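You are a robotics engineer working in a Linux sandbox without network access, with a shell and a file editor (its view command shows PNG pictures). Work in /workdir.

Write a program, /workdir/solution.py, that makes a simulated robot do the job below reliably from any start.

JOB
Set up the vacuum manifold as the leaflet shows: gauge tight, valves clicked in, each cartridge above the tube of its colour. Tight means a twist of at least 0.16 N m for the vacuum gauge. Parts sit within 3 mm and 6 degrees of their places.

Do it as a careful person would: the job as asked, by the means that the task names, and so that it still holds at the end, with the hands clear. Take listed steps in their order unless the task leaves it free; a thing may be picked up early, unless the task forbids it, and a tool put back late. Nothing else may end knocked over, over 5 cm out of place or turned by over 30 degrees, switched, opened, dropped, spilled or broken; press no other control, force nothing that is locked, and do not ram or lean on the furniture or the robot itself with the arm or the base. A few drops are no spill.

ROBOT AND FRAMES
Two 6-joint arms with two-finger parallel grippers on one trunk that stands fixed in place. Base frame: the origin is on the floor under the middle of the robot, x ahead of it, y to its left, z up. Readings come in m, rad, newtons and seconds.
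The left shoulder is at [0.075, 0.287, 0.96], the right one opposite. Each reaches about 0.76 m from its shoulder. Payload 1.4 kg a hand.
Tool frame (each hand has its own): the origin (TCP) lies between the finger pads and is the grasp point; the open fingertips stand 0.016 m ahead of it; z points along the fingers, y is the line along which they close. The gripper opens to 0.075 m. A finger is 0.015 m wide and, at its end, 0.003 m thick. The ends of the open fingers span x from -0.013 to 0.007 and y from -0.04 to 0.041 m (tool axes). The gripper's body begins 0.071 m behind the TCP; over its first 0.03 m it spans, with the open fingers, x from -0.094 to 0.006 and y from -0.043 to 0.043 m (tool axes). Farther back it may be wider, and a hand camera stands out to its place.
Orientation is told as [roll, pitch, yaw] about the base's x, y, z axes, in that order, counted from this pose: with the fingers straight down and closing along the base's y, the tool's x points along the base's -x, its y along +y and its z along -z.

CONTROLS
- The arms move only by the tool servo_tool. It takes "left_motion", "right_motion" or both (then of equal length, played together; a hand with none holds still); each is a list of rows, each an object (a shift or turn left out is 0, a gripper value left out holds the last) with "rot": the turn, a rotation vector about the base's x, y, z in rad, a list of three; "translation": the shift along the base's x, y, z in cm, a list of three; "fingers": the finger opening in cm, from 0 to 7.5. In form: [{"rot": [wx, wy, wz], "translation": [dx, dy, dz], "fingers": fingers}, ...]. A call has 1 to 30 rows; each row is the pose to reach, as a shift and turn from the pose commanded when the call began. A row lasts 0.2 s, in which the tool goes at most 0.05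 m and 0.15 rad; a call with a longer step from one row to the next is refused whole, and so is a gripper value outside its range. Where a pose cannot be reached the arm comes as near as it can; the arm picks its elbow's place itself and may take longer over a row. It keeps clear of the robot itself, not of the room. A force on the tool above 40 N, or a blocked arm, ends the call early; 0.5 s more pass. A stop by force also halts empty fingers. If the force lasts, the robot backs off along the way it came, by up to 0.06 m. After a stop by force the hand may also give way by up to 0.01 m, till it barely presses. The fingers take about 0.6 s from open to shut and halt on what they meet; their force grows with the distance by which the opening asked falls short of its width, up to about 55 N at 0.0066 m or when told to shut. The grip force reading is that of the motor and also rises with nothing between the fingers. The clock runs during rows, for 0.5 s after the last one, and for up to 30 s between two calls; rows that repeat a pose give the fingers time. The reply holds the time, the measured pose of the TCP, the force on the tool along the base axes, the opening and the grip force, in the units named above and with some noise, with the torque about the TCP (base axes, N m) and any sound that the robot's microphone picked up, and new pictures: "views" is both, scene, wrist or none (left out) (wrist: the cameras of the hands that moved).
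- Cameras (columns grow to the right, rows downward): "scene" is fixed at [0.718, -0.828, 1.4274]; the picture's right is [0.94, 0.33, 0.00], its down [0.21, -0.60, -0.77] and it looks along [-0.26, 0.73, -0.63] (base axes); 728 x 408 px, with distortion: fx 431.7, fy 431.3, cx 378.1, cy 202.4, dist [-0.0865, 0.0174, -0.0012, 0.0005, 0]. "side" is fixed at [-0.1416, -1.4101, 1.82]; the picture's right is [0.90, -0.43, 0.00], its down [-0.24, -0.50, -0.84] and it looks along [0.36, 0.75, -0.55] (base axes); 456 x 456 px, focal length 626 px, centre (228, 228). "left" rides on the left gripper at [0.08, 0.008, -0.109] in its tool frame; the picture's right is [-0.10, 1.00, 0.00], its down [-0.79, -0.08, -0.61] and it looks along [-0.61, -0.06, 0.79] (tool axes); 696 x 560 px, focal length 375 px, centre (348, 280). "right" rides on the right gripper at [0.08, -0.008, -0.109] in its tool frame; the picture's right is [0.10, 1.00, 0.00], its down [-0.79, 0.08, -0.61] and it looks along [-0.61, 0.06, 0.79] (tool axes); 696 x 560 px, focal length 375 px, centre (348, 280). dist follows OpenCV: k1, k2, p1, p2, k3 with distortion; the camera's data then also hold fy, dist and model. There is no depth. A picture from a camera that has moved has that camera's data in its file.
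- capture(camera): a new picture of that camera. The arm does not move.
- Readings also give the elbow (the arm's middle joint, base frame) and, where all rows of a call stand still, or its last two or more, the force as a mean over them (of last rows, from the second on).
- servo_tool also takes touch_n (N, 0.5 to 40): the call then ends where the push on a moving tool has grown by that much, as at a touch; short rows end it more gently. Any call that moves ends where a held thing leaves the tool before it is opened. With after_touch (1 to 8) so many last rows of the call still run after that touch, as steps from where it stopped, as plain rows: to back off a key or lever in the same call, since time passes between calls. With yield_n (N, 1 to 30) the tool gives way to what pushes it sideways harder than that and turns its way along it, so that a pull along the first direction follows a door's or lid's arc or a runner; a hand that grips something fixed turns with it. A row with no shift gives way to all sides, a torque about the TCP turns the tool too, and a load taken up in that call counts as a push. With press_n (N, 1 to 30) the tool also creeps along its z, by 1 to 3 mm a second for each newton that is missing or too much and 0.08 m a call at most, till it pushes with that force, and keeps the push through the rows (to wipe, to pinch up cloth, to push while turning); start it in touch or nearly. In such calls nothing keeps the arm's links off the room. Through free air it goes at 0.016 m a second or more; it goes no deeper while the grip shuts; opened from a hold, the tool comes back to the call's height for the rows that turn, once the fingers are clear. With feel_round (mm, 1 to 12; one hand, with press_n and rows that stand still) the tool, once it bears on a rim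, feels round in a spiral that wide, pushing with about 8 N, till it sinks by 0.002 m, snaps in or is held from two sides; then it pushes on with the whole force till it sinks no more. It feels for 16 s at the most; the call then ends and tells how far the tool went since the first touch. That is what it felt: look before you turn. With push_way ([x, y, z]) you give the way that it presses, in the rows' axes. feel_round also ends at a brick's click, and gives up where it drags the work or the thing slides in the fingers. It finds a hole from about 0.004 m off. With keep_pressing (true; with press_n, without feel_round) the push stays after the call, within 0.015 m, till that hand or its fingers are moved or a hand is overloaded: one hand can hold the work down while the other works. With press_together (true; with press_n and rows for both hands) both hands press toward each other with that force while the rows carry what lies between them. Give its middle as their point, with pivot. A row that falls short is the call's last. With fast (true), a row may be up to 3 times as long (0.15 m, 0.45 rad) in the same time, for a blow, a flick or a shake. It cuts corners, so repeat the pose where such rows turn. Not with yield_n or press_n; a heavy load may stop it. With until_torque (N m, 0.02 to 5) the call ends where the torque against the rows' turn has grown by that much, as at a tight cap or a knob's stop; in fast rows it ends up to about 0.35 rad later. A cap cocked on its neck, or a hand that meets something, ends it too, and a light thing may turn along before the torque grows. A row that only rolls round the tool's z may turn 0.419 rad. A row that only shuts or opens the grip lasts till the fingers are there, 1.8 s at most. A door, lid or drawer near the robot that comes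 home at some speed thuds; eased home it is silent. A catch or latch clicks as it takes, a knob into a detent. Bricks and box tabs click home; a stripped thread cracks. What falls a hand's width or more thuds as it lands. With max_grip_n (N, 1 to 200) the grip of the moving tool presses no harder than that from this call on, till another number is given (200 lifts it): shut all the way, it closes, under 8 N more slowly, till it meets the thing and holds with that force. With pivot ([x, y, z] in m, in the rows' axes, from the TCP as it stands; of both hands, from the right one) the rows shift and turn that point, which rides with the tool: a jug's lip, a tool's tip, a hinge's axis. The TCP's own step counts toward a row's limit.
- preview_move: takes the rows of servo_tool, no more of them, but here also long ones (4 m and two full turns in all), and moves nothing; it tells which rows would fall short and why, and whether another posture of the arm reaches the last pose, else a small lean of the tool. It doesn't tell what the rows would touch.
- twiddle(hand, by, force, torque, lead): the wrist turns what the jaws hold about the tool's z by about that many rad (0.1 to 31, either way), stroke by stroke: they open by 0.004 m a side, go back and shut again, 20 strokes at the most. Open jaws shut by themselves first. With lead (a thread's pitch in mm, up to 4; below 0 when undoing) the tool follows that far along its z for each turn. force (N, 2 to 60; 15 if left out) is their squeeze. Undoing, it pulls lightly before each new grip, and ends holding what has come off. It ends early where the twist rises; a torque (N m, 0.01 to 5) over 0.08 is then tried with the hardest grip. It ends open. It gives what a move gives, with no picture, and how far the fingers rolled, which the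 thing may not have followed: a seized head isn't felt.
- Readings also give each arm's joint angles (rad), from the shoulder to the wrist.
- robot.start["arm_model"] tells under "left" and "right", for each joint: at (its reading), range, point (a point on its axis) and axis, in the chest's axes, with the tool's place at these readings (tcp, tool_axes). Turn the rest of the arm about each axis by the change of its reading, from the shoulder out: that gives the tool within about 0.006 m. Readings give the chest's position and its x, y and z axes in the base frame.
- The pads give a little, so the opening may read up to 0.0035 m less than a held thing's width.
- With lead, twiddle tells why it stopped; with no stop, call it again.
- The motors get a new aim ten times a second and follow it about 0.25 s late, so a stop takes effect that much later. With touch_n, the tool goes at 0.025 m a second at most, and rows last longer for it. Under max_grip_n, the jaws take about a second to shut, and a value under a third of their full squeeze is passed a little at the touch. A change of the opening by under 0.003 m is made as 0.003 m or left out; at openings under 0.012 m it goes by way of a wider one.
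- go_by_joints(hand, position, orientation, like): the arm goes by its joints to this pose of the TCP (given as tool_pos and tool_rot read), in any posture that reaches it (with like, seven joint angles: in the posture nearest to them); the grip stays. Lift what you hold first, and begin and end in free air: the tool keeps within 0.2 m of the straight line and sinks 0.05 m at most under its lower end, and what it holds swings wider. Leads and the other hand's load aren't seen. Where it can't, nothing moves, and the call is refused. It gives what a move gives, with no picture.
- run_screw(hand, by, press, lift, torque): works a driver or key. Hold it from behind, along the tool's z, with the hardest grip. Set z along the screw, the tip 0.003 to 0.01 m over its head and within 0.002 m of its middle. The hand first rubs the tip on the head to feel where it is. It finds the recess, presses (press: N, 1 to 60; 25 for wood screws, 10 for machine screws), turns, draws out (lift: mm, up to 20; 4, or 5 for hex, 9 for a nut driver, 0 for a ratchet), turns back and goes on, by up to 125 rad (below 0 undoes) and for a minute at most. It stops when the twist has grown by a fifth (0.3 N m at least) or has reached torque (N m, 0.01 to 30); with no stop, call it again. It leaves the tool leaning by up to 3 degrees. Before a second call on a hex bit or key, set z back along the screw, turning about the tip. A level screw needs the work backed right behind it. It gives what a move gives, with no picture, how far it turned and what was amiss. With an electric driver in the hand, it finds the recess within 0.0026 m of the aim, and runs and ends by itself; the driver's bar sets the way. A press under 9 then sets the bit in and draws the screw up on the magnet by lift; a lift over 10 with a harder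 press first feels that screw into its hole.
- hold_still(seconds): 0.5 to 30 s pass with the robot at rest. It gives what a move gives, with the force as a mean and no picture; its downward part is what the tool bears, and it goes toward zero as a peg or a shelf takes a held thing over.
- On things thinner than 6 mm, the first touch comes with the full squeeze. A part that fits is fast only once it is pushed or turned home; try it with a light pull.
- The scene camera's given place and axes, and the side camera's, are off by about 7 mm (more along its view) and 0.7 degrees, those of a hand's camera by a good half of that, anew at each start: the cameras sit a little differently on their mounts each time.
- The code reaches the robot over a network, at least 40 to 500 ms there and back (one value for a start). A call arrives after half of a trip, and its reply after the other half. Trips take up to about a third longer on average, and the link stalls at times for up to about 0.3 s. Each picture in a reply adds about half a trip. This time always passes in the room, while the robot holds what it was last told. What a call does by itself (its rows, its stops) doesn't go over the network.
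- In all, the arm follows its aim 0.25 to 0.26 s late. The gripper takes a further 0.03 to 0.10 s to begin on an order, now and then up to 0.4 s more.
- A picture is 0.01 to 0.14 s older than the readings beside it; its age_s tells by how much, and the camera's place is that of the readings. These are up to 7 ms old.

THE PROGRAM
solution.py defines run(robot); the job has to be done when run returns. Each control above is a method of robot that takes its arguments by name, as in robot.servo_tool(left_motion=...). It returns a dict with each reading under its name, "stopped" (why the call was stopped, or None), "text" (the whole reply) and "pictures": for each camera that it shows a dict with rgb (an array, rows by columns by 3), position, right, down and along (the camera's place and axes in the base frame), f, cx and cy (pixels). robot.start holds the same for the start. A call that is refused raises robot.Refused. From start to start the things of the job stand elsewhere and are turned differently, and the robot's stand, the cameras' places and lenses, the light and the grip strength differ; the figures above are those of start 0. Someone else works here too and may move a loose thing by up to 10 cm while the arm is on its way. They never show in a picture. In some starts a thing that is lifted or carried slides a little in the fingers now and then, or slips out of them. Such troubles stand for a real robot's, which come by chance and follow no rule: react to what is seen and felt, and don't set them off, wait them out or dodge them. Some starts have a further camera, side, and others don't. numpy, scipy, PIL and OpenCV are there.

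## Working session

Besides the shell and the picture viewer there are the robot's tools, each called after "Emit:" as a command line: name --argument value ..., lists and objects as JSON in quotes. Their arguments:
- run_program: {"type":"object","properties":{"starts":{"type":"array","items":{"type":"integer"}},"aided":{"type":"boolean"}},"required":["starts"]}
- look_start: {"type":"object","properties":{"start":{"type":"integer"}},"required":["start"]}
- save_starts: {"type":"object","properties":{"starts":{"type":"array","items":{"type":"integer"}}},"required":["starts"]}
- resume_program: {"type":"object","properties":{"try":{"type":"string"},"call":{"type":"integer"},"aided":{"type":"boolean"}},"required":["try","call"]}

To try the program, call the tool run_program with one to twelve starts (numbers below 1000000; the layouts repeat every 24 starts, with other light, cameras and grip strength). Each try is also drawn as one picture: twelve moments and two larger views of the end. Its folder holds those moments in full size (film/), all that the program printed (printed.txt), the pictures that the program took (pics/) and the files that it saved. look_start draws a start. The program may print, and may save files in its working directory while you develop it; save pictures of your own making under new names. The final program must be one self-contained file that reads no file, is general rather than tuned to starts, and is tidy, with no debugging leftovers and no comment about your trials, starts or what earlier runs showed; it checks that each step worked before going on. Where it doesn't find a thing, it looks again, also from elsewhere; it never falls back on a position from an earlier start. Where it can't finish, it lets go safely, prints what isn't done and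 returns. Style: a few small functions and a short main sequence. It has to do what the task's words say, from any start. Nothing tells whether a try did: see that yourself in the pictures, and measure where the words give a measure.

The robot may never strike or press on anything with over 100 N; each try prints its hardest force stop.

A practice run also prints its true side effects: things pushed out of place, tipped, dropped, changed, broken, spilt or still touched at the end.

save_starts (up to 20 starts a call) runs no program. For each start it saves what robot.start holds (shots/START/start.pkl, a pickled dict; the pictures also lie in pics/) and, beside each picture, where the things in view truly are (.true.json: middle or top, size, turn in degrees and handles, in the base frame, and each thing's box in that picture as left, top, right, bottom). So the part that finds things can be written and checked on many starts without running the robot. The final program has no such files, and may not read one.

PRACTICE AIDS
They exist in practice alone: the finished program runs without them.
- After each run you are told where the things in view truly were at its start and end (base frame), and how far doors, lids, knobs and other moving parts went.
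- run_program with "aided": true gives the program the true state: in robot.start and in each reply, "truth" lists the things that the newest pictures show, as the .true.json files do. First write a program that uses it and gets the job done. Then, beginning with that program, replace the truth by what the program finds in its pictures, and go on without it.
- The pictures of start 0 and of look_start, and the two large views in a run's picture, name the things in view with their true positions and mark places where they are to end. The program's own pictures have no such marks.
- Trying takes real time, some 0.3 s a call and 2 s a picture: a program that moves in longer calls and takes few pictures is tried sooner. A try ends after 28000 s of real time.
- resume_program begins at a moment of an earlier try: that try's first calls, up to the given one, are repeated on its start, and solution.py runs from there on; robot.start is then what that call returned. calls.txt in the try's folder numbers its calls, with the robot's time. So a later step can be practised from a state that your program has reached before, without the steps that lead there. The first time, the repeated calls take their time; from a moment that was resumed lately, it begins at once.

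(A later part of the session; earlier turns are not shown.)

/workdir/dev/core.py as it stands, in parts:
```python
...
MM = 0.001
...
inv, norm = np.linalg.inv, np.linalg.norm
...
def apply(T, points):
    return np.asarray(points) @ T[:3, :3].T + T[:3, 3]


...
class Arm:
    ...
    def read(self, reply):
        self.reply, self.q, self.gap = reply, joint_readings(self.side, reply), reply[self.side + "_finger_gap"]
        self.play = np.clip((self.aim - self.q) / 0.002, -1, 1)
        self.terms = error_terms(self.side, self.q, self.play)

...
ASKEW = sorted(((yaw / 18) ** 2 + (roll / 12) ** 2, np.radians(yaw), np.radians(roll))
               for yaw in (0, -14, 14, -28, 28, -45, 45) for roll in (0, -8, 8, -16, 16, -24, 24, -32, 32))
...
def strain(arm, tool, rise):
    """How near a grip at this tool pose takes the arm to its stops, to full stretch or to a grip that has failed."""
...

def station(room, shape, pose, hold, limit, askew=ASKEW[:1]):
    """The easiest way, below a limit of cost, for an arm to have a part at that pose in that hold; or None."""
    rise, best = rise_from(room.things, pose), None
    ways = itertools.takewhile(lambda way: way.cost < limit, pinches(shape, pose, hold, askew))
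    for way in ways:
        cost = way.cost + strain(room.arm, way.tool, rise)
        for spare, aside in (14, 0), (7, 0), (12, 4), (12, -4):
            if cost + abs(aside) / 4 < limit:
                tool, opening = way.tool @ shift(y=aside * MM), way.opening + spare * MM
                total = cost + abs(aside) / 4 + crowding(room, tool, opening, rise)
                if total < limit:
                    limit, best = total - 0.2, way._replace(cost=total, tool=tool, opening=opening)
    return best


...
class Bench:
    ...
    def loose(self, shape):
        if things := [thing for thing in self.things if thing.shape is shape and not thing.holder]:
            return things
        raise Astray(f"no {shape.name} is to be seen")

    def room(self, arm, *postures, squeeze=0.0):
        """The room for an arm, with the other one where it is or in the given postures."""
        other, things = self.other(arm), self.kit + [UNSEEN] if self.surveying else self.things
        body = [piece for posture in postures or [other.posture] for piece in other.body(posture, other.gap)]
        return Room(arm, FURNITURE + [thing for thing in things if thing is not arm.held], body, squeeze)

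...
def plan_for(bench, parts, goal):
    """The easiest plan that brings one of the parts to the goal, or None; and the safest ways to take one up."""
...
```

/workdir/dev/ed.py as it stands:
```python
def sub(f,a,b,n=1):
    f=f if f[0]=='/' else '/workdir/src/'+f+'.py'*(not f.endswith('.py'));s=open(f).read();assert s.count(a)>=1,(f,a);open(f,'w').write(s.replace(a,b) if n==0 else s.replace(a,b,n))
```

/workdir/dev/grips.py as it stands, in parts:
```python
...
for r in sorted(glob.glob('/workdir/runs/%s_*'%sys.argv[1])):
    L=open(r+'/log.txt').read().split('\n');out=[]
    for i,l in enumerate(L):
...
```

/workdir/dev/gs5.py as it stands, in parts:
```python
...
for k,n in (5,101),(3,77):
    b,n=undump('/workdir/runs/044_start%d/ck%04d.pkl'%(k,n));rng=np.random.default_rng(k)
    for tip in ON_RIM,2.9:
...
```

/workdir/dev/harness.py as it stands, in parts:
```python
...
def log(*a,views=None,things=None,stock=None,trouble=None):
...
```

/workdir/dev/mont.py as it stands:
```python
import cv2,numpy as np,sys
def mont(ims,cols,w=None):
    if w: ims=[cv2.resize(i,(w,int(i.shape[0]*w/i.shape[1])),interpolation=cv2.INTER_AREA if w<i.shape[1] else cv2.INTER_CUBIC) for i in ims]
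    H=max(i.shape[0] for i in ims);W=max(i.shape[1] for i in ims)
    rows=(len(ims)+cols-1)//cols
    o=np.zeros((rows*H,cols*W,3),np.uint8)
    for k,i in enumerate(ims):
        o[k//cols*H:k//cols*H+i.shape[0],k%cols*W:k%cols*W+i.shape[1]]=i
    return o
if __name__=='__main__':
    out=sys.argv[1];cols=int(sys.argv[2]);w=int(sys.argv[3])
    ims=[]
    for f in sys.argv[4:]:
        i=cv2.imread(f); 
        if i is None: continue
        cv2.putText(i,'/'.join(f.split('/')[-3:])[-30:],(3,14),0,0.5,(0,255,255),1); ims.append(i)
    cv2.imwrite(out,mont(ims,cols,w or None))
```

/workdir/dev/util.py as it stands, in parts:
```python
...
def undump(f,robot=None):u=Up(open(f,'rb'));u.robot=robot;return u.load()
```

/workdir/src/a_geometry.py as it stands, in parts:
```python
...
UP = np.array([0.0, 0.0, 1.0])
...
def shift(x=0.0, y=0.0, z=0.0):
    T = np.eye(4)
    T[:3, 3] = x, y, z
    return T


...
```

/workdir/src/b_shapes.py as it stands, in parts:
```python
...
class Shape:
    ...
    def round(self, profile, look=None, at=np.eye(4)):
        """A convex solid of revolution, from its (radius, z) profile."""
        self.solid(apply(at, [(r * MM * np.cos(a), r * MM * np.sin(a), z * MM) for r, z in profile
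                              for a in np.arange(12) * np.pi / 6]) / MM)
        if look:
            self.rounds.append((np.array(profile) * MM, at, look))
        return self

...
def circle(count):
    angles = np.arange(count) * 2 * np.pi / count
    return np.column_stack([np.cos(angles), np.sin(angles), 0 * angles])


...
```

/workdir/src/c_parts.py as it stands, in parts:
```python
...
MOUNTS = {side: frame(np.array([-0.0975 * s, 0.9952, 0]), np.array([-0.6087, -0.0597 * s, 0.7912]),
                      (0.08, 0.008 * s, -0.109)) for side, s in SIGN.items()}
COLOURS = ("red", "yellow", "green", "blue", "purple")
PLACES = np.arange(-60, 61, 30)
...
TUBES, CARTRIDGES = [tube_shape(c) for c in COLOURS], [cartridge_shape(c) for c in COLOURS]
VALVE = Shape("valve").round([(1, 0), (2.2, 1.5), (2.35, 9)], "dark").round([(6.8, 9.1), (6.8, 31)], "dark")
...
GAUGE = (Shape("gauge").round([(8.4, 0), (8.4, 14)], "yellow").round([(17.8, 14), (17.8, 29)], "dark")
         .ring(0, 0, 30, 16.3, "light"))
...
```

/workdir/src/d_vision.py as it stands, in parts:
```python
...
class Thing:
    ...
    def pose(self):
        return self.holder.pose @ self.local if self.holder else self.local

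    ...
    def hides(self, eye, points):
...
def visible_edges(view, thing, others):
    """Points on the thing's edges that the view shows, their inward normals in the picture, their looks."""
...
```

```bash
cd /workdir; cat src/c_parts.py src/d_vision2.py; cat dev/build.py; cat dev/harness.py dev/job.py; ls dev
```

```text
def finger(s):
    pad = [(x, s * y, z) for x, y, z in ((6, 0, 16), (6, 2.2, 16), (-4, 0, 16), (-4, 2.2, 16), (6.5, 0.6, -15),
                                         (6.5, 7.5, -15), (-28, 0.6, -15), (-28, 7.5, -15))]
    middle = [(x, s * y, z) for x, y, z in ((6.5, 0.6, -15), (6.5, 7.5, -15), (-28, 0.6, -15), (-28, 7.5, -15),
                                            (7, 2, -42), (7, 21, -42), (-56, 2, -42), (-56, 21, -42))]
    root = [(x, s * y, z) for x, y, z in ((7, 2, -42), (7, 21, -42), (-56, 2, -42), (-56, 21, -42),
                                          (7, 2, -56), (7, 25, -56), (-94, 2, -54), (-94, 25, -54),
                                          (7, 2, -71), (7, 25, -71), (-94, 2, -71), (-94, 25, -71))]
    return Shape().solid(pad, "dark").solid(middle).solid(root)


FINGERS = {s: finger(s) for s in (1, -1)}
PALM = Shape().box((-94, 7), (-43, 43), (-92, -62))
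LINKS = {6: Shape().box((-97, 9), (-46, 46), (-95, -60)).round([(34, -198), (34, -92)], at=shift(-44 * MM))
         .solid([(x, y, z) for x, z in ((88, -97), (104, -119), (83, -135), (67, -114)) for y in (-30, 30)])
         .box((-15, 75), (-13, 13), (-125, -109))
         .solid([(x, y, z) for x, z in ((7, -36), (-50, -36), (-94, -54), (-94, -62), (7, -62)) for y in (-20, 20)]),
         3: Shape().box((-45, 58), (-40, 40), (-112, 36)).box((30, 92), (-32, 32), (-106, -42)),
         2: Shape().box((-40, 245), (-42, 42), (-10, 95))}
MOUNTS = {side: frame(np.array([-0.0975 * s, 0.9952, 0]), np.array([-0.6087, -0.0597 * s, 0.7912]),
                      (0.08, 0.008 * s, -0.109)) for side, s in SIGN.items()}
COLOURS = ("red", "yellow", "green", "blue", "purple")
PLACES = np.arange(-60, 61, 30)


def tank_shape():
    tank, nozzle = Shape("tank", clear=True), shift(z=41.7 * MM) @ turn(y=np.pi / 2)
    tank.box((-130, 130), (-47.5, 47.5), (0, 11)).box((-116, -43), (-47.7, -47.5), (16, 31), "yellow")
    tank.wires((-130, 130), (-47.5, 47.5), (5, 109)).wires((-122, 122), (-39.5, 39.5), (11, 109))
    for s in (1, -1):
        tank.box((-130, 130), (s * 39.5, s * 47.5), (0, 109)).box((s * 122, s * 130), (-47.5, 47.5), (0, 109))
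        tank.ring(s * 116.2, 33.6, 3, 9.4, "dark").ring(s * 116.2, -33.6, 3, 9.4, "dark")
    return tank.round([(10.8, 130), (10.8, 142)], "red", nozzle).round([(3.7, 142), (3.7, 160)], "red", nozzle)


def rack_shape():
    rack = Shape("rack").box((-120.5, 120.5), (-38, 38), (0, 3.6), "light", bevel=6)
    rack.box((-90, 90), (-16, 16), (46, 52), "any").box((-85, 85), (-15, 15), (3.6, 10), "any")
    rack.box((90, 100), (-16, 16), (3.6, 92), "any").box((-100, -90), (-16, 16), (3.6, 92), "any")
    for x in PLACES:
        rack.ring(x, 0, 52, 8.3, "any")
    return rack


def cover_shape():
    cover, stud = Shape("cover").box((-135, 135), (-52.5, 52.5), (26, 34), "light"), shift(110 * MM)
    cover.box((-80, 80), (-13, 13), (34, 51), "any").box((-121, 121), (-38.5, 38.5), (0, 26))
    for x in PLACES:
        cover.ring(x, 0, 51, 2.55, "dark")
    return cover.round([(7.9, 34), (7.9, 42)], "yellow", stud).round([(3.9, 42), (3.9, 50.5)], "yellow", stud)


def stand_shape():
    stand = Shape("stand").box((-105, 105), (-75, 75), (0, 20), "any", bevel=2)
    for x, y in STAND_HOLES:
        stand.ring(x, y, 20, 2.5, "dark")
    return stand


def tube_shape(colour):
    return Shape(colour + " tube").round([(3, 0), (6, 2.5), (7.9, 7), (8, 78)], colour)


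def cartridge_shape(colour):
    cartridge = Shape(colour + " cartridge").round([(1, 0), (2.2, 1.5), (2.3, 10)], colour)
    cartridge.round([(6.1, 10.2), (7.05, 14.7)], colour).round([(7.05, 14.7), (7.05, 30.7)], "light")
    return cartridge.round([(7.05, 30.7), (7.05, 71.3)], colour).round([(9.8, 71.3), (9.8, 73)], colour)


def leaflet_shape():
    sheet = Shape("leaflet").solid([(x, y, z) for x, z in ((0, 0), (175, 300), (240, 0)) for y in (-211, 211)])
    face, foot, slope = np.array([-0.87, 0, 0.5]), np.array([0, 211, 3]) * MM, np.array([50, 0, 87]) * MM
    sheet.lines.append((foot, foot * (1, -1, 1), np.array([face, -UP]), "light"))
    for corner in foot, foot * (1, -1, 1):
        sheet.lines.append((corner, corner + slope, np.array([face, 0.3 * unit(corner) - face]), "light"))
    return sheet


STAND_HOLES = list(itertools.product(range(-80, 81, 40), (-52, 52)))
TANK, RACK, COVER, STAND, LEAFLET = tank_shape(), rack_shape(), cover_shape(), stand_shape(), leaflet_shape()
TUBES, CARTRIDGES = [tube_shape(c) for c in COLOURS], [cartridge_shape(c) for c in COLOURS]
VALVE = Shape("valve").round([(1, 0), (2.2, 1.5), (2.35, 9)], "dark").round([(6.8, 9.1), (6.8, 31)], "dark")
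SLIM = [*TUBES, *CARTRIDGES, VALVE]
GAUGE = (Shape("gauge").round([(8.4, 0), (8.4, 14)], "yellow").round([(17.8, 14), (17.8, 29)], "dark")
         .ring(0, 0, 30, 16.3, "light"))
KIT = [COVER, RACK, TANK, STAND, LEAFLET, GAUGE, *TUBES, *CARTRIDGES, *[VALVE] * 5]
SLOTS = [shift(x * MM, 0, 4 * MM) for x in range(-80, 81, 40)]


# ---------------------------------------------------------------- searching the table

BENCH, BACKDROP = np.array([[0.2, -0.62], [0.8, 0.62]]), np.array([[0.55, -0.45], [0.84, 0.5]])
DECKS = {STAND: 20 * MM, COVER: 34 * MM, RACK: 4 * MM}
ON_RIM, ON_RIM_AND_NUT, ON_DIAL = np.pi / 2, 0.98, np.pi


def slopes(views, looks, z, area, grid, others):
    """The mean gradient of each channel over the level plane z, as the views show it."""
    x, y = np.meshgrid(*(np.arange(a, b, grid, dtype=np.float32) for a, b in area.T), indexing="ij")
    totals, weight = {look: np.zeros((2, *x.shape), np.float32) for look in looks}, np.full(x.shape, 0.5, np.float32)
    for view in views:
        H = np.array([[view.f, 0, view.centre[0]], [0, view.f, view.centre[1]], [0, 0, 1]]) @ (
            inv(view.camera) @ shift(*area[0], z))[:3, [1, 0, 3]] * [grid, grid, 1]
        warp = dict(M=H, dsize=x.shape[::-1], flags=cv2.INTER_LINEAR | cv2.WARP_INVERSE_MAP)
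        ex, ey, ez = (view.camera[:3, 3] - z * UP).astype(np.float32)
        shown = cv2.erode(cv2.warpPerspective(view.free & view.beside(others, z), **warp), None)
        shown = shown / (1 + ((x - ex) ** 2 + (y - ey) ** 2) / ez ** 2)
        if shown.any():
            rgb = cv2.warpPerspective(cv2.blur(view.rgb, (2, 2), anchor=(0, 0)), **warp)
            rgb = cv2.GaussianBlur(rgb.astype(np.float32), (0, 0), 0.7)
            for look, total in totals.items():
                slope = np.array(np.gradient(channel(rgb, look))) / (channel(rgb, "light") + 20)
                total += shown * slope / np.sqrt((slope ** 2).sum(0) + 0.06 ** 2)
            weight += shown
    return {look: total / weight for look, total in totals.items()}


def top_outline(shape, rest):
    """The main level of the edges of a resting shape, seen from above: points, inward directions, looks."""
    edges = [(apply(rest, p), np.broadcast_to(-out, p.shape) @ rest[:3, :3].T, [look] * len(p))
             for p, _, out, look in shape.edges(apply(inv(rest), 9 * UP), 2 * MM) if look != "any" and len(p)]
    points, inward, looks = (np.concatenate(part) for part in zip(*edges))
    dial_up = shape is GAUGE and rest[2, 2] > 0.9
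    level = (np.abs(points[:, 2] - np.median(points[:, 2])) < 12 * MM) & ((looks != "dark") | (not dial_up))
    return points[level], unit(inward[level, :2]), looks[level]


def proposals(views, shape, rest, area, others):
    """The likeliest poses of a shape that lies like rest, shifted and turned on the table."""
    points, inward, looks = top_outline(shape, rest)
    size = norm(points[:, :2], axis=1).max()
    grid = np.clip(size / 18, 1.5 * MM, 3 * MM)
    maps, half = slopes(views, set(looks), np.median(points[:, 2]), area, grid, others), int(size / grid) + 2
    best = yaws = np.zeros_like(maps[looks[0]][0])
    for yaw in np.linspace(0, 2 * np.pi, max(30, 5 * half // 2), endpoint=False):
        R, score = turn(z=yaw)[:2, :2], 0
        cells = (points[:, :2] @ R.T / grid).round().astype(int) + half
        for look, axis in itertools.product(maps, (0, 1)):
            kernel = np.zeros((2 * half + 1, 2 * half + 1), np.float32)
            np.add.at(kernel, tuple(cells[looks == look].T), (inward[looks == look] @ R.T)[:, axis] / len(cells))
            score = score + cv2.filter2D(maps[look][axis], -1, kernel, borderType=cv2.BORDER_CONSTANT)
        if shape in SLIM:
            onward = (1.6 * size / grid * R[:, 0]).round().astype(int)
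            score = score - np.minimum(*(np.roll(cv2.dilate(score, None), way * onward, (0, 1)) for way in (1, -1))).clip(0)
        yaws, best = np.where(score > best, yaw, yaws), np.maximum(score, best)
    peaks = np.argwhere((best == cv2.dilate(best, np.ones((9, 9)))) & (best > 0.08))
    peaks = sorted(map(tuple, peaks), key=lambda cell: -best[cell])
    return (shift(*(area[0] + grid * np.array(cell))) @ turn(z=yaws[cell]) for cell in peaks)
"""build.py: core.py only; build.py NAME: stub for dev/NAME.py; build.py final: solution.py"""
import glob,sys,re
s=''.join(open(f).read() for f in sorted(glob.glob('/workdir/src/*.py')))
open('/workdir/dev/core.py','w').write(s)
if sys.argv[1:]==['final']:
    lines=[l for l in s.split('\n') if not re.match(r'\s*(log|keep)\(',l)]
    s='\n'.join(lines)
    s=re.sub(r'views := (\[bench\.look\(arm\)(, bench\.look\(other\))?\])',r'\1',s)
    compile(s,'s','exec');open('/workdir/solution.py','w').write(s)
elif sys.argv[1:]:open('/workdir/solution.py','w').write(f"import sys;sys.path.insert(0,'/workdir/dev')\nfrom {sys.argv[1]} import run\n")
from data import *
import traceback
class Proxy:
    def __init__(s,robot):s._r=robot;s.last=robot.start;s.n=0;s.start=robot.start;s.Refused=robot.Refused
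    def __getattr__(s,name):
        f=getattr(s._r,name)
        def call(**k):
            r=f(**k);s.n+=1;s.last=r if 't' in r else s.last
            if r.get('stopped'):log('STOP',r['stopped'])
            for l in r['text'].split('\n'):
                if l.startswith('heard'):log('  ',l)
            return r
        return call
def which(robot):
    p=np.r_[robot.start['left_tool_pos'],robot.start['right_tool_pos']]
    return min(range(24),key=lambda k:norm(p-np.r_[(d:=pickle.load(open(f'/workdir/shots/{k}/start.pkl','rb')))['left_tool_pos'],d['right_tool_pos']]))
def stocked(robot,k):
    cal,B=undump(f'/workdir/dev/x{k}.pkl')
    b=Bench(robot);b.calibration.values=cal.values;b.surveys=1
    for t in B:
        i=next(i for i,o in enumerate(b.kit) if o.shape is t.shape and o.lost);b.kit[i]=t
    return b
T0=time.time();CUR={}
def fmt(x):
    if isinstance(x,np.ndarray):return '['+' '.join('%g'%v for v in np.round(x,3 if np.abs(x).max()<1 else 1))+']'
    if isinstance(x,(list,tuple)):return '('+' '.join(map(fmt,x))+')'
    return '%g'%round(float(x),3 if abs(x)<.1 else 2) if isinstance(x,(float,np.floating)) else str(x)
def log(*a,views=None,things=None,stock=None,trouble=None):
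    r=CUR['robot'];b=CUR['bench']
    line=' '.join(map(fmt,('[%d %ds %ds %ds]'%(r.n,getattr(r,'last',{}).get('t',0),time.time()-T0,time.process_time()),*a)))
    if trouble:line+=' @ '+'<'.join(f.name for f in traceback.extract_tb(trouble.__traceback__)[::-1])
    open('log.txt','a').write(line+'\n')
    if views:
        ims=[overlay(v,things,s=620,others=b.things,pad=25) for v in views];cv2.imwrite('o%04d.jpg'%r.n,mont(ims,2))
    if stock:
        cv2.imwrite('stock%04d.jpg'%r.n,ortho(stock,b.things,box=(.78,.2,.58,-.6),g=.0015))
core.log=log
def keep(name,*extra):
    b,r=CUR['bench'],CUR['robot'];dump((b,r.n),'ck%04d.pkl'%r.n);log('CHECKPOINT',name,*extra)
core.keep=keep
def begin(robot,ck=None,stock=False):
    """fresh start (with stored stock), or a resumed one"""
    t=robot.start.get('t',-1);robot=Proxy(robot)
    if ck:b,robot.n=undump(glob.glob('/workdir/runs/%s_*/ck%s.pkl'%tuple(ck.split('/')))[0],robot)
    elif t==0:b=stocked(robot,which(robot)) if stock else Bench(robot)
    else:
        for f in sorted(glob.glob('/workdir/runs/*/ck*.pkl'),reverse=True):
            try:b,n=undump(f,robot)
            except Exception:continue
            if min(abs(a.reply['t']-t) for a in b.arms)<1e-6 and all(norm(np.subtract(a.reply[a.side+'_tool_pos'],robot.start[a.side+'_tool_pos']))<.004 for a in b.arms):break
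        else:raise Exception('no checkpoint')
        robot.n=n;print('from',f)
    for a in b.arms:a.__dict__.setdefault('failed',[])
    CUR.update(bench=b,robot=robot);cv2.setNumThreads(1)
    return b
_refit=Bench.refit
def refit(b,arm,views,things,*a,**k):
    if CUR.get('record',1):dump((b,arm,views,things,CUR['robot'].last.get('truth')),'fit%04d.pkl'%CUR['robot'].n)
    return _refit(b,arm,views,things,*a,**k)
Bench.refit=refit
_survey=Bench.survey
def survey(b):
    v=_survey(b)
    if CUR.get('record',1):dump((b,v),'sv%04d.pkl'%CUR['robot'].n)
    return v
Bench.survey=survey
def tru(name,near=None,cam='scene'):
    r=CUR['robot'];T=[t for t in r.capture(camera=cam).get('truth',[]) if name in t['name']]
    if near is not None:T=sorted(T,key=lambda t:norm(t['centre']-near))[:1]
    return [(t['centre'],t['yaw'],t['tilt']) for t in T]
def brief(r):
    return ' | '.join(l for l in r['text'].split('\n') if not any(k in l for k in('joint angles','elbow','chest','tool_rot','tool_pos')))
from harness import *
def tasks(b):
    for task in ((look_round,) if not b.surveys else ())+(assemble,empty_hands,push_back,park):persist(b,task)
    log('END',[t.shape.name for t in b.kit if not t.fast and t.shape not in (TANK,STAND,LEAFLET)])
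def run(robot):tasks(begin(robot))
__pycache__
ba.py
ba005.pkl
base0.py
build.py
core.py
data.py
e1.py
ed.py
expA.py
expB.py
expC.py
expD.py
expE.py
expF.py
expG.py
expH.py
expI.py
expJ.py
expK.py
expL.py
expM.py
f1.txt
f2.txt
fail0.pkl
fail1.pkl
fail10.pkl
fail11.pkl
fail12.pkl
fail13.pkl
fail14.pkl
fail15.pkl
fail16.pkl
fail17.pkl
fail19.pkl
fail2.pkl
fail20.pkl
fail21.pkl
fail23.pkl
fail3.pkl
fail4.pkl
fail5.pkl
fail6.pkl
fail7.pkl
fail8.pkl
fake.log
fake.py
far.py
fit.py
fit005.pkl
flip.py
flip2.py
fv.py
g.txt
geo1.py
geo2.py
geo3.py
geo4.py
geo5.py
geo6.py
geo7.py
geo8.py
geo9.log
geo9.py
grips.py
gs.py
gs2.py
gs3.py
gs4.py
gs5.py
h0.txt
h1.txt
hard.py
hard2.py
harness.py
inhand.py
job.py
k.py
kin0.py
lanes.py
last.sh
lg.sh
m005.pkl
meas.py
mem.txt
mm.py
mont.py
near.py
plans.py
plans0.py
refit.py
route16_0.pkl
route1_0.pkl
route20_0.pkl
route20_1.pkl
route3_0.pkl
route4_0.pkl
route6_0.pkl
rt.py
rt2.py
selfc.pkl
selfr.pkl
sfm.py
shapes0.py
stack.py
stock.py
stock2.py
survey_opt.py
t.py
t.txt
t1.py
t12.py
t2.py
t3.py
t4.py
t5.py
t6.py
t7.py
tip.py
util.py
vw.py
w0.pkl
w1.pkl
w10.pkl
w11.pkl
w12.pkl
w13.pkl
w14.pkl
w15.pkl
w16.pkl
w17.pkl
w18.pkl
w19.pkl
w2.pkl
w20.pkl
w21.pkl
w22.pkl
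w23.pkl
w3.pkl
w4.pkl
w5.pkl
w6.pkl
w7.pkl
w8.pkl
w9.pkl
why.py
x0.pkl
x1.pkl
x10.pkl
x11.pkl
x12.pkl
x13.pkl
x14.pkl
x15.pkl
x16.pkl
x17.pkl
x18.pkl
x19.pkl
x2.pkl
x20.pkl
x21.pkl
x22.pkl
x23.pkl
x3.pkl
x4.pkl
x5.pkl
x6.pkl
x7.pkl
x8.pkl
x9.pkl
```

```bash
cd /workdir; for d in runs/*; do n=$(ls $d/fit*.pkl 2>/dev/null | wc -l); c=$(ls $d/ck*.pkl 2>/dev/null | wc -l); [ $c -gt 0 ] && echo -n "$(basename $d):$n:$c "; done; echo; cat dev/data.py; cat dev/ed.py; sed -n '/def may_hide/,/^$/p' src/b_shapes.py; nproc; df -h /workdir | tail -1
```

```text
021_start10:2:2 022_start10:30:29 024_start10:2:1 025_start10:4:10 026_start10:0:1 028_start10:0:1 029_start10:9:6 031_start1:111:32 031_start2:6:1 031_start4:99:30 031_start7:41:15 036_start0:119:30 036_start11:108:28 036_start12:122:32 036_start14:69:20 036_start19:115:29 036_start3:109:28 036_start4:108:26 036_start5:119:25 036_start6:112:31 036_start7:114:27 038_start6:9:2 040_start1:116:25 040_start10:114:29 040_start13:107:25 040_start15:102:24 040_start16:96:24 040_start17:56:19 040_start2:117:25 040_start20:116:24 040_start21:82:30 040_start22:120:29 040_start8:109:24 040_start9:117:26 041_start21:18:2 041_start22:20:2 041_start3:13:2 041_start5:23:13 043_start48:120:29 043_start51:112:24 043_start52:105:25 043_start53:117:25 043_start54:111:25 043_start59:111:26 043_start60:115:26 043_start62:114:25 043_start65:118:28 043_start66:38:19 043_start69:122:28 043_start71:110:23 044_start18:23:6 044_start3:20:5 044_start4:21:5 044_start5:21:3 045_start3:28:6 045_start5:20:3 
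from util import *
import json,time,os
def load(k):
    f=sorted(glob.glob(f'/workdir/runs/*_start{k}/survey.pkl'))[-1]
    cal=Calibration()
    return cal,[View(cal,d['side'],d['pic'],d['q'],d['play'],d['gap']) for d in pickle.load(open(f,'rb'))]
def truth(k):
    T={}
    for f in glob.glob(f'/workdir/shots/{k%24}/pics/*.true.json'):
        for t in json.load(open(f))['things']:T[(t['name'],*t['centre'])]=t
    return list(T.values())
def sub(f,a,b,n=1):
    f=f if f[0]=='/' else '/workdir/src/'+f+'.py'*(not f.endswith('.py'));s=open(f).read();assert s.count(a)>=1,(f,a);open(f,'w').write(s.replace(a,b) if n==0 else s.replace(a,b,n))
    def may_hide(self, eye, points):
        rays, middle = points - eye, self.bounds.mean(0) - eye
        along = (rays @ middle / (rays ** 2).sum(1)).clip(0, 1)
        radius = norm(np.ptp(self.bounds, axis=0)) / 2
        return not self.clear and (norm(rays * along[:, None] - middle, axis=1) < radius).any()

2
/dev/vda        252G   35G   47G  43% /
```

```bash
cd /workdir; cat runs/047_start2417/pics/1111_right.json; echo; cat dev/fake.py | head -70
```

```text
{"position": [0.4226, -0.1467, 0.86], "right": [-0.9553, 0.2362, -0.1777], "down": [-0.2781, -0.5134, 0.8119], "along": [0.1005, 0.8249, 0.5562], "f": 375.4, "cx": 348.0, "cy": 280.0, "age_s": 0.045}
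"""logic test without the simulator"""
from harness import *
import job,traceback
class Fake:
    def __init__(s,k):s.start=pickle.load(open(f'/workdir/shots/{k}/start.pkl','rb'))
S={}
def play_rows(a,aims,look=False,**o):
    S['t']+=.2*len(aims)+.7;S['p']+=look
    a.aim=np.array(aims[-1]);a.q=a.aim-a.bias
    if sys._getframe(2).f_code.co_name=="sinks" and sys._getframe(2).f_locals["push"]:a.q=inverse(a.side,shift(z=-.002)@forward(a.side,a.q))
    a.terms=error_terms(a.side,a.q,np.zeros(6));a.gap=a.opening if a.opening>0 else S.get('w',0) if not a.held else a.gap
    a.reply={a.side+'_ft_force':[0,0,0],a.side+'_wrist_torque':[0,0,.5*(a.opening==0)]};a.heard+='snap'*(sys._getframe(1).f_code.co_name=='press')
Arm.play_rows=play_rows
Bench.look=lambda b,a:a.play_rows([a.aim],True)
def rf(b,a,v,things,*x,**k):
    for t in things+[a.held]*bool(a.held):t.match=.9
Bench.refit=rf
core.fitted=lambda v,t,o:t
_w=core.way_in
def w(room,put,depth):
    r=_w(room,put,depth)
    if room.arm.held.shape is RACK:S['o'].append('T%d'%len(r))
    return r
core.way_in=w
def ts(b):
    for t in b.kit:
        if t.lost and t.centre[2]>TABLE:t.lost=False
core.take_stock=ts
_g=core.approach
def g(b,plan):
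    p=plan.part;S['w']=plan.hold.width;S['o'].append('%s%s%d'%(p.shape.name.split()[-1][:2],plan.room.arm.side[0].upper(),plan.cost))
    if plan.pick.cost>3.5:S['o'][-1]+='(%d:%s)'%(plan.pick.cost,','.join(t.shape.name.split()[-1][:2] for t in neighbours(b,p,.03)))
    if p.mounted:S['o'][-1]+='F%d'%plan.room.arm.strength(plan.pick.tool,inv(plan.hold.grip)[:3,3])
    return _g(b,plan)
core.approach=g
def lg(*a,trouble=None,**k):
    if a[0]=='set down':S['o'].append('v')
    if a[0]=='swept':S['o'].append('SWEPT%s'%(a[2].round(3),))
    if a[0]=='stroke':S['o'].append('S%d/%d'%a[1:])
    if trouble:
        S['o'].append('\n   !!%s @%s\n'%(trouble,'<'.join(f.name for f in traceback.extract_tb(trouble.__traceback__)[:1:-1])));S['f']+=1
        if S['f']==1:dump((S['b'],0),f'fail{S["k"]}.pkl')
        if S['f']>3:raise KeyError
core.log=lg
core.keep=lambda *a:0
core.print=lambda *a:0
_t=Bench.swing
def tr(b,arm,q):
    t=time.time()
    if not (r:=_t(b,arm,q)) and time.time()-t>.3:dump((b,arm,q),f'route{S["k"]}_{S["f"]}.pkl');S['o'].append('(noway%d)'%(time.time()-t))
    return r
Bench.swing=tr
if __name__=='__main__':
  for k in map(int,sys.argv[1:]):
    b=stocked(Fake(k),k);S.update(t=0,o=[],p=0,f=0,b=b,k=k);t0=time.time()
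    try:
        for task in assemble,empty_hands,push_back,park:persist(b,task)
    except KeyError:pass
    print(k,*S['o'],'sim %d pics %d cpu %d'%(S['t'],S['p'],time.time()-t0),flush=True)
```

```bash
cd /workdir/dev; cat util.py | head -60; cat > blind.py <<'E'
from harness import *
import sys
for d in sorted(glob.glob('/workdir/runs/04[03]_*')+glob.glob('/workdir/runs/036_*')):
    out=[]
    for f in sorted(glob.glob(d+'/fit*.pkl'))[-45:]:
        try:b,arm,views,things,_=undump(f)
        except Exception as e:print(f,e);break
        p=arm.held
        if not(p and p.shape in CARTRIDGES and len(views)==2):continue
        v=[t for t in things if t.shape is VALVE][0];cov=v.holder
        oth=[t for t in b.things if t is not p and t is not v]
        eye=views[0].camera[:3,3]
        pts=apply(v.pose,[(0,0,z*MM) for z in (20,26,31,37,43,50,60)])
        hid=np.any([t.hides(eye,pts) for t in oth],axis=0)
        p.holder=views[0]
        n=[len(visible_edges(vw,t,b.things)[0]) for vw in views for t in (p,v,cov)]
        e=apply(inv(v.pose),eye)/MM
        s='%s:%s h%d n%s eye%s'%(f[-8:-4],p.shape.name[:3],hid.sum(),n,e.round().astype(int))
        if hid.sum() or n[1]<10:out.append(s)
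    print(d[14:],*out,sep='\n   ',flush=True)
E
OMP_NUM_THREADS=1 timeout 550 python3 blind.py 2>&1 | cut -c1-120 | head -150
```

```text
import sys,glob,pickle;sys.path.insert(0,'/workdir/dev')
from core import *
from mont import mont
np.set_printoptions(precision=4,suppress=True,linewidth=170)
COL={'any':(255,0,255),'dark':(0,255,255),'light':(0,0,255)}
def overlay(view,things,box=None,s=2,gain=1.3,others=(),pad=15):
    E=[visible_edges(view,t,list(things)+list(others)) for t in things]
    P=np.vstack([view.project(e[0]) for e in E]);L=np.concatenate([e[2] for e in E])
    if box is None:
        if not len(P):return np.zeros((10,10,3),np.uint8)
        a=np.maximum(P.min(0)-pad,0).astype(int);b=(P.max(0)+pad).astype(int);box=(*a,*b)
    x0,y0,x1,y1=box
    im=view.rgb[y0:y1,x0:x1,::-1]
    if s>50: s=s/max(im.shape[:2])
    o=cv2.convertScaleAbs(cv2.resize(im,None,fx=s,fy=s,interpolation=cv2.INTER_CUBIC),alpha=gain)
    for p,l in zip(P,L):cv2.circle(o,tuple((((p-[x0,y0]+.5)*s-.5)*16).astype(int).tolist()),16,COL.get(l,(0,255,0)),-1,cv2.LINE_AA,4)
    return o
def save(ims,cols,name='a'): cv2.imwrite(f'/workdir/v/{name}.png',mont(ims,cols))
def recs(run): return [pickle.load(open(f,'rb')) for f in sorted(glob.glob(f'/workdir/runs/{run}*/rec_*.pkl'))]
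def fit_shape(make,P,free,pairs,reach=3,iters=3):
    """pairs: (view,thing) ; make(P)->Shape"""
    for it in range(iters):
        sh=make(P);meas=[]
        for v,t in pairs:
            t.shape=sh;p,n,l=visible_edges(v,t,())
            if len(p)<3:meas.append(None);continue
            o,s=edge_offsets(v,p,n,l,reach);k=s>0.3
            meas.append(((v.project(p)+n*o[:,None])[k],n[k],v.project(p)[k],s[k]))
        def res(P):
            sh=make(P);out=[]
            for (v,t),m in zip(pairs,meas):
                if m is None:continue
                t.shape=sh;p,n,l=visible_edges(v,t,());u=v.project(p)
                if not len(u):out.append(np.zeros(len(m[0])));continue
                d=m[2][:,None]-u[None];c=np.abs((d*n[None]).sum(2))*4+norm(d,axis=2)+30*(1-m[1]@n.T);j=c.argmin(1)
                out.append(np.where(c.min(1)<6,((m[0]-u[j])*n[j]).sum(1),np.nan))
            return np.concatenate(out)
        r=res(P);J=np.array([(res({**P,k:P[k]+0.1})-r)/0.1 for k in free]).T;J[~(np.abs(J)<8)]=0;r=np.nan_to_num(r,nan=9);d=np.zeros(len(free))
        for _ in range(5):
            w=1/(1+((r+J@d)/(0.25*reach))**2)**1.5;H=(J.T*w)@J+np.eye(len(free))*.5;d=-np.linalg.solve(H,(J.T*w)@r)
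        for k,x in zip(free,d):P[k]+=x
    for v,t in pairs:t.shape=make(P)
    print({k:round(float(P[k]),2) for k in free},'med',np.median(np.abs(r)).round(2),len(r))
def ortho(V,things=(),box=(.75,.2,.55,-.6),g=.001,z=TABLE+.007):
    x,y=np.meshgrid(np.arange(box[0],box[1],-g),np.arange(box[2],box[3],-g),indexing='ij');G=np.dstack([x,y,x*0+z]);S=[]
    for v in V:
        u=v.project(G);s=v.sample(u);ok=(u>0).all(-1)&(cv2.remap(v.free,*np.moveaxis(u.astype(np.float32),-1,0),0)>0)
        if ok.any():s[~ok]=np.nan;S.append(s.astype(np.float16))
    import warnings;warnings.simplefilter('ignore')
    im=np.nan_to_num(np.nanmedian(np.array(S),0)).astype(np.float32);im=(im*170/np.percentile(im,85)).clip(0,255).astype(np.uint8)[...,::-1].copy()
    px=lambda p:(int((box[2]-p[1])/g),int((box[0]-p[0])/g))
    for t in things:
        P=np.array([px(p) for p in apply(t.pose,t.shape.skin)]);cv2.polylines(im,[cv2.convexHull(P)],True,(255,0,255),1)
        cv2.circle(im,px(t.pose[:3,3]),2,(0,255,255),-1);cv2.putText(im,'%.2f'%t.match,tuple(np.add(px(t.centre),(8,0)).tolist()),0,.4,(255,255,0))
    return im
import core
SH={s.name:s for s in KIT}
class Pk(pickle.Pickler):
    def persistent_id(self,o):
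        if isinstance(o,Shape) and o.name in SH:return o.name
036_start0
036_start11
036_start12
036_start14
036_start19
   0911:pur h7 n[88, 0, 25, 107, 34, 280] eye[122  10  -8]
   0916:pur h7 n[84, 9, 24, 114, 36, 277] eye[128  10  -8]
036_start3
036_start4
036_start5
036_start6
036_start7
040_start1
   0885:pur h6 n[143, 7, 6, 95, 30, 248] eye[123 -21   3]
   0888:pur h6 n[116, 8, 97, 106, 32, 251] eye[128 -25  -1]
040_start10
040_start13
040_start15
   0692:pur h7 n[56, 11, 22, 92, 39, 326] eye[117  11 -18]
   0696:pur h7 n[92, 11, 25, 91, 39, 326] eye[119  12 -16]
040_start16
040_start17
040_start2
040_start20
040_start21
040_start22
   0966:pur h6 n[148, 7, 158, 97, 33, 328] eye[121 -23   5]
   0971:pur h6 n[168, 14, 220, 94, 33, 331] eye[124 -22   8]
040_start8
040_start9
043_start48
043_start51
043_start52
043_start53
   0786:pur h5 n[153, 7, 338, 116, 34, 418] eye[126 -28   8]
   0791:pur h4 n[175, 10, 362, 120, 34, 418] eye[135 -30  17]
043_start54
043_start59
043_start60
043_start62
043_start65
043_start66
043_start69
043_start71
```

```bash
cd /workdir; cp -r src src_bak_2040; cd dev; grep -n "def circle" -A4 ../src/a_geometry.py; python3 - <<'E'
from ed import sub
sub('g_grasp','''def station(room, shape, pose, hold, limit, askew=ASKEW[:1]):''','''def blindness(room, way):
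    """How far the gauge hides a cartridge's way into its valve from the camera of the hand that brings it."""
    eye = (shift(z=20 * MM) @ way.tool @ MOUNTS[room.arm.side])[:3, 3]
    points = apply(way.part, np.vstack([12 * MM * circle(6) + z * MM * UP for z in (5, 30)]))
    return 12 * sum(thing.hides(eye, points).mean() for thing in room.things if thing.shape is GAUGE and thing.mounted)


def station(room, shape, pose, hold, limit, askew=ASKEW[:1]):''')
sub('g_grasp','''        cost = way.cost + strain(room.arm, way.tool, rise)
''','''        cost = way.cost + strain(room.arm, way.tool, rise)
        if shape in CARTRIDGES and pose[2, 2] > 0.9 and cost < limit:
            cost += blindness(room, way)
''')
E
python3 build.py; cat > blind2.py <<'E'
from harness import *
import sys,re
B=core.blindness
D=sorted(glob.glob('/workdir/runs/04[03]_*')+glob.glob('/workdir/runs/036_*'))
for d in D[int(sys.argv[1])::2]:
    out=[]
    for n,col in re.findall(r'\[(\d+) .*CHECKPOINT mount (\w+) cartridge',open(d+'/log.txt').read()):
        if col not in('blue','purple','green'):continue
        b,_=undump(d+'/ck%04d.pkl'%int(n))
        for a in b.arms:a.__dict__.setdefault('failed',[])
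        k=COLOURS.index(col);sh=CARTRIDGES[k]
        v=[t for t in b.kit if t.shape is VALVE and t.mounted and t.place[0]==PLACES[k]][0]
        goal=v.pose@shift(z=21*MM);res=[]
        if any(a.held for a in b.arms):continue
        for f in (lambda *a:0),B:
            core.blindness=f
            try:p,ways=plan_for(b,b.loose(sh),goal)
            except Trouble:p=None
            if not p:res.append('none');break
            e=apply(inv(v.pose)@p.put.tool,MOUNTS[p.room.arm.side][:3,3])/MM
            bl=B(p.room,p.put)
            res.append('%s c%.1f b%.1f %s'%(p.room.arm.side[0],p.cost,bl,e.round().astype(int)))
            if not bl:break
        if len(res)>1 or res[0]=='none':out.append(n+col[:3]+' '+' -> '.join(res))
    print(d[14:],*out,sep='\n   ',flush=True)
E
export OMP_NUM_THREADS=1; (timeout 560 python3 blind2.py 0 > h0.txt 2>&1 &) ; timeout 560 python3 blind2.py 1 > h1.txt 2>&1; sleep 5; cat h0.txt h1.txt
```

```text
036_start0
   792blu r c11.9 b12.0 [118   8  -2] -> none
   799blu r c11.6 b12.0 [118   8  -2] -> none
   851blu r c12.9 b12.0 [118   8  -2] -> none
   854blu r c12.5 b8.0 [119   8 -34] -> none
   902blu r c12.6 b12.0 [118   8  -2] -> none
036_start12
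   1089gre none
036_start19
   847pur r c3.7 b11.0 [118   8 -34] -> r c5.4 b0.0 [ -27 -132   -1]
   897pur r c6.3 b11.0 [118   8 -34] -> none
036_start4
   792pur r c2.1 b2.0 [121 -61  -1] -> l c2.1 b0.0 [ 32 -39 181]
036_start6
040_start1
   869pur r c5.0 b12.0 [116 -23 -20] -> r c5.5 b0.0 [ -27 -132   13]
040_start13
   680gre none
036_start11
036_start14
036_start3
   681gre none
   733gre none
   841pur r c1.8 b2.0 [121 -61  -1] -> r c2.2 b0.0 [ -27 -132   -1]
036_start5
   680gre none
   770pur r c4.8 b2.0 [121 -61  -1] -> r c5.8 b0.0 [101 -90  -1]
036_start7
040_start10
040_start15
   678pur r c5.1 b11.0 [118   8 -34] -> r c8.6 b2.0 [106 -52  -2]
040_start17
040_start20
   898gre none
040_start22
   886gre none
   951pur r c5.6 b12.0 [116 -23 -20] -> r c6.6 b0.0 [-49 -68 163]
040_start9
   694gre none
043_start51
   662gre none
   728pur r c1.8 b2.0 [121 -61  -1] -> r c2.2 b0.0 [ -27 -132   -1]
043_start53
   698gre none
   770pur r c4.8 b6.0 [132 -27  -1] -> r c5.2 b0.0 [ -27 -132   -1]
043_start59
043_start62
   762pur none
043_start66
043_start71
   674blu none
```

```bash
cd /workdir/dev; export OMP_NUM_THREADS=1; (timeout 1500 python3 fake.py 17 0 19 1 3 4 5 6 7 8 9 10 > f1.txt 2>&1 &) ; (timeout 1500 python3 fake.py 15 22 2 11 12 13 14 16 18 20 21 23 > f2.txt 2>&1 &); sleep 570; cat f1.txt f2.txt
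```

```text
17 raR0 T6 T6 caR4 v vaR6 v taL0 tuR0 tuR0 tuR0 tuR0 tuR0 coL3 gaL0 S17/6 vaR1 vaL0F34 vaR2 vaL0F34 vaR4 vaL0F34 vaR5 v vaR2 vaR0F33 vaR9 v vaR3 vaR0F34 caR3 caR3 caL4 caR3 caR3 taL1 taL1 taR0 sim 1326 pics 151 cpu 171
0 raR0 T6 T6 taL0 tuR0 tuR0 tuR0 tuR0 tuR0 coL2 v coL2 gaL0 S17/6 vaR2 vaL0F34 vaR3 v vaR4 vaL0F34 vaR3 v vaR8 vaR8 v vaR4 
   !!no valve is to be seen @loose<fetch<mount
 
   !!no valve is to be seen @loose<fetch<mount
 
   !!no valve is to be seen @loose<fetch<mount
 
   !!no valve is to be seen @loose<fetch<mount
 sim 824 pics 93 cpu 121
19 raL0 T6 T6 taL0 tuR1 tuR1 tuR0 tuR0 tuR0 coL3 gaL0 S23/12 vaR1 vaL0F34 vaL2 vaR2 vaL0F34 vaR3 v vaR3 vaL0F34 vaR3 v vaR3 vaR0F34 caR5 caR1 caR3 caR3 caR5 taL0 taL0 taR0 sim 1260 pics 140 cpu 127
15 raL0 T6 T6 taL0 tuR1 tuL0 tuR0 tuR0 tuR0 coL1 (noway0) gaL0 S23/12 vaR1 vaL0F34 vaR2 vaL0F34 vaR2 vaL0F34 vaR2 v vaR3 vaL0F34 vaR6 v vaR4 vaR0F33 caL2 caR4 v caR1 caR3 caR1 caR9 taL0 taL1 sim 1278 pics 143 cpu 194
22 raL0 T6 T6 vaL3 v vaR1 v taL1 tuR0 tuR0 tuR0 tuR0 tuR0 coL4(4:) gaL0 S18/7 vaR2 vaL0F34 vaL3 vaL0F34 vaR5 vaR3 v vaR4 vaR12(3:ca) v vaR3 caR4 caR2 caR4 v caR2 caL7(5:) caR6 taR1 taL1 taR0 taL0 sim 1320 pics 146 cpu 127
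2 raL0 T6 T6 taR0 tuR1 tuR0 tuR0 tuR0 tuR0 coL10 gaL1 S17/6 vaL2 vaR2 vaL0F34 vaR2 v vaR3 vaL0F34 vaL6 v vaL4 vaL0F34 vaR7 v vaR3 vaL0F34 caL7 v caL2 caR3 caR2 caR1 caR2 taR0 taL0 sim 1248 pics 143 cpu 154
```

```bash
cd /workdir/dev; cat f1.txt f2.txt | grep -v '!!' | grep sim | sed 's/^\([0-9]*\) .*F3[0-9]/\1/' | cut -c1-150; pkill -f fake.py; python3 - <<'E'
from ed import sub
sub('g_grasp','''    return 12 * sum(thing.hides(eye, points).mean() for thing in room.things if thing.shape is GAUGE and thing.mounted)
''','''    hidden = sum(thing.hides(eye, points).mean() for thing in room.things if thing.shape is GAUGE and thing.mounted)
    return 12 * hidden if hidden < 0.4 else np.inf
''')
E
python3 build.py final; cd ..; diff solution_046.py.bak solution.py; awk 'length>125' solution.py | wc -l; cd dev; export OMP_NUM_THREADS=1; (timeout 400 python3 fake.py 15 > f1.txt 2>&1 &) ; timeout 400 python3 fake.py 5 > f2.txt 2>&1; sleep 45; cat f1.txt f2.txt
```

```text
17 caR3 caR3 caL4 caR3 caR3 taL1 taL1 taR0 sim 1326 pics 151 cpu 171
 sim 824 pics 93 cpu 121
19 caR5 caR1 caR3 caR3 caR5 taL0 taL0 taR0 sim 1260 pics 140 cpu 127
1 caR1 caR2 caR3 caR2 v caR1 caR5 taR1 taL0 sim 1284 pics 143 cpu 168
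15 caL2 caR4 v caR1 caR3 caR1 caR9 taL0 taL1 sim 1278 pics 143 cpu 194
22 vaR5 vaR3 v vaR4 vaR12(3:ca) v vaR3 caR4 caR2 caR4 v caR2 caL7(5:) caR6 taR1 taL1 taR0 taL0 sim 1320 pics 146 cpu 127
2 caL7 v caL2 caR3 caR2 caR1 caR2 taR0 taL0 sim 1248 pics 143 cpu 154
11 caR1 caR5 v caL2 caR4 caR3 caR2 taL0 taL0 taR0 sim 1304 pics 146 cpu 117
1202a1203,1210
> def blindness(room, way):
>     """How far the gauge hides a cartridge's way into its valve from the camera of the hand that brings it."""
>     eye = (shift(z=20 * MM) @ way.tool @ MOUNTS[room.arm.side])[:3, 3]
>     points = apply(way.part, np.vstack([12 * MM * circle(6) + z * MM * UP for z in (5, 30)]))
>     hidden = sum(thing.hides(eye, points).mean() for thing in room.things if thing.shape is GAUGE and thing.mounted)
>     return 12 * hidden if hidden < 0.4 else np.inf
> 
> 
1208a1217,1218
>         if shape in CARTRIDGES and pose[2, 2] > 0.9 and cost < limit:
>             cost += blindness(room, way)
0
15 raL0 T6 T6 taL0 tuR1 tuL0 tuR0 tuR0 tuR0 coL1 (noway0) gaL0 S23/12 vaR1 vaL0F34 vaR2 vaL0F34 vaR2 vaL0F34 vaR2 v vaR3 vaL0F34 vaR6 v vaR4 vaR0F33 caL2 caR4 v caR1 caR3 caR1 caR9 taL0 taL1 sim 1278 pics 143 cpu 133
5 raR0 T6 T6 caR1 v vaL3 v taR1 tuR0 tuR0 tuR0 tuR0 tuR0 coL2 gaL0 S18/7 vaR2 vaL0F34 vaR2 vaR0F33 vaL7 vaL0F34 vaR4 v vaR4 vaR10 v vaR3 vaR0F34 caR2 caR3 caR3 v caR2 caL5 caR5 taR1 taL1 taR0 taL0 sim 1368 pics 154 cpu 108
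```

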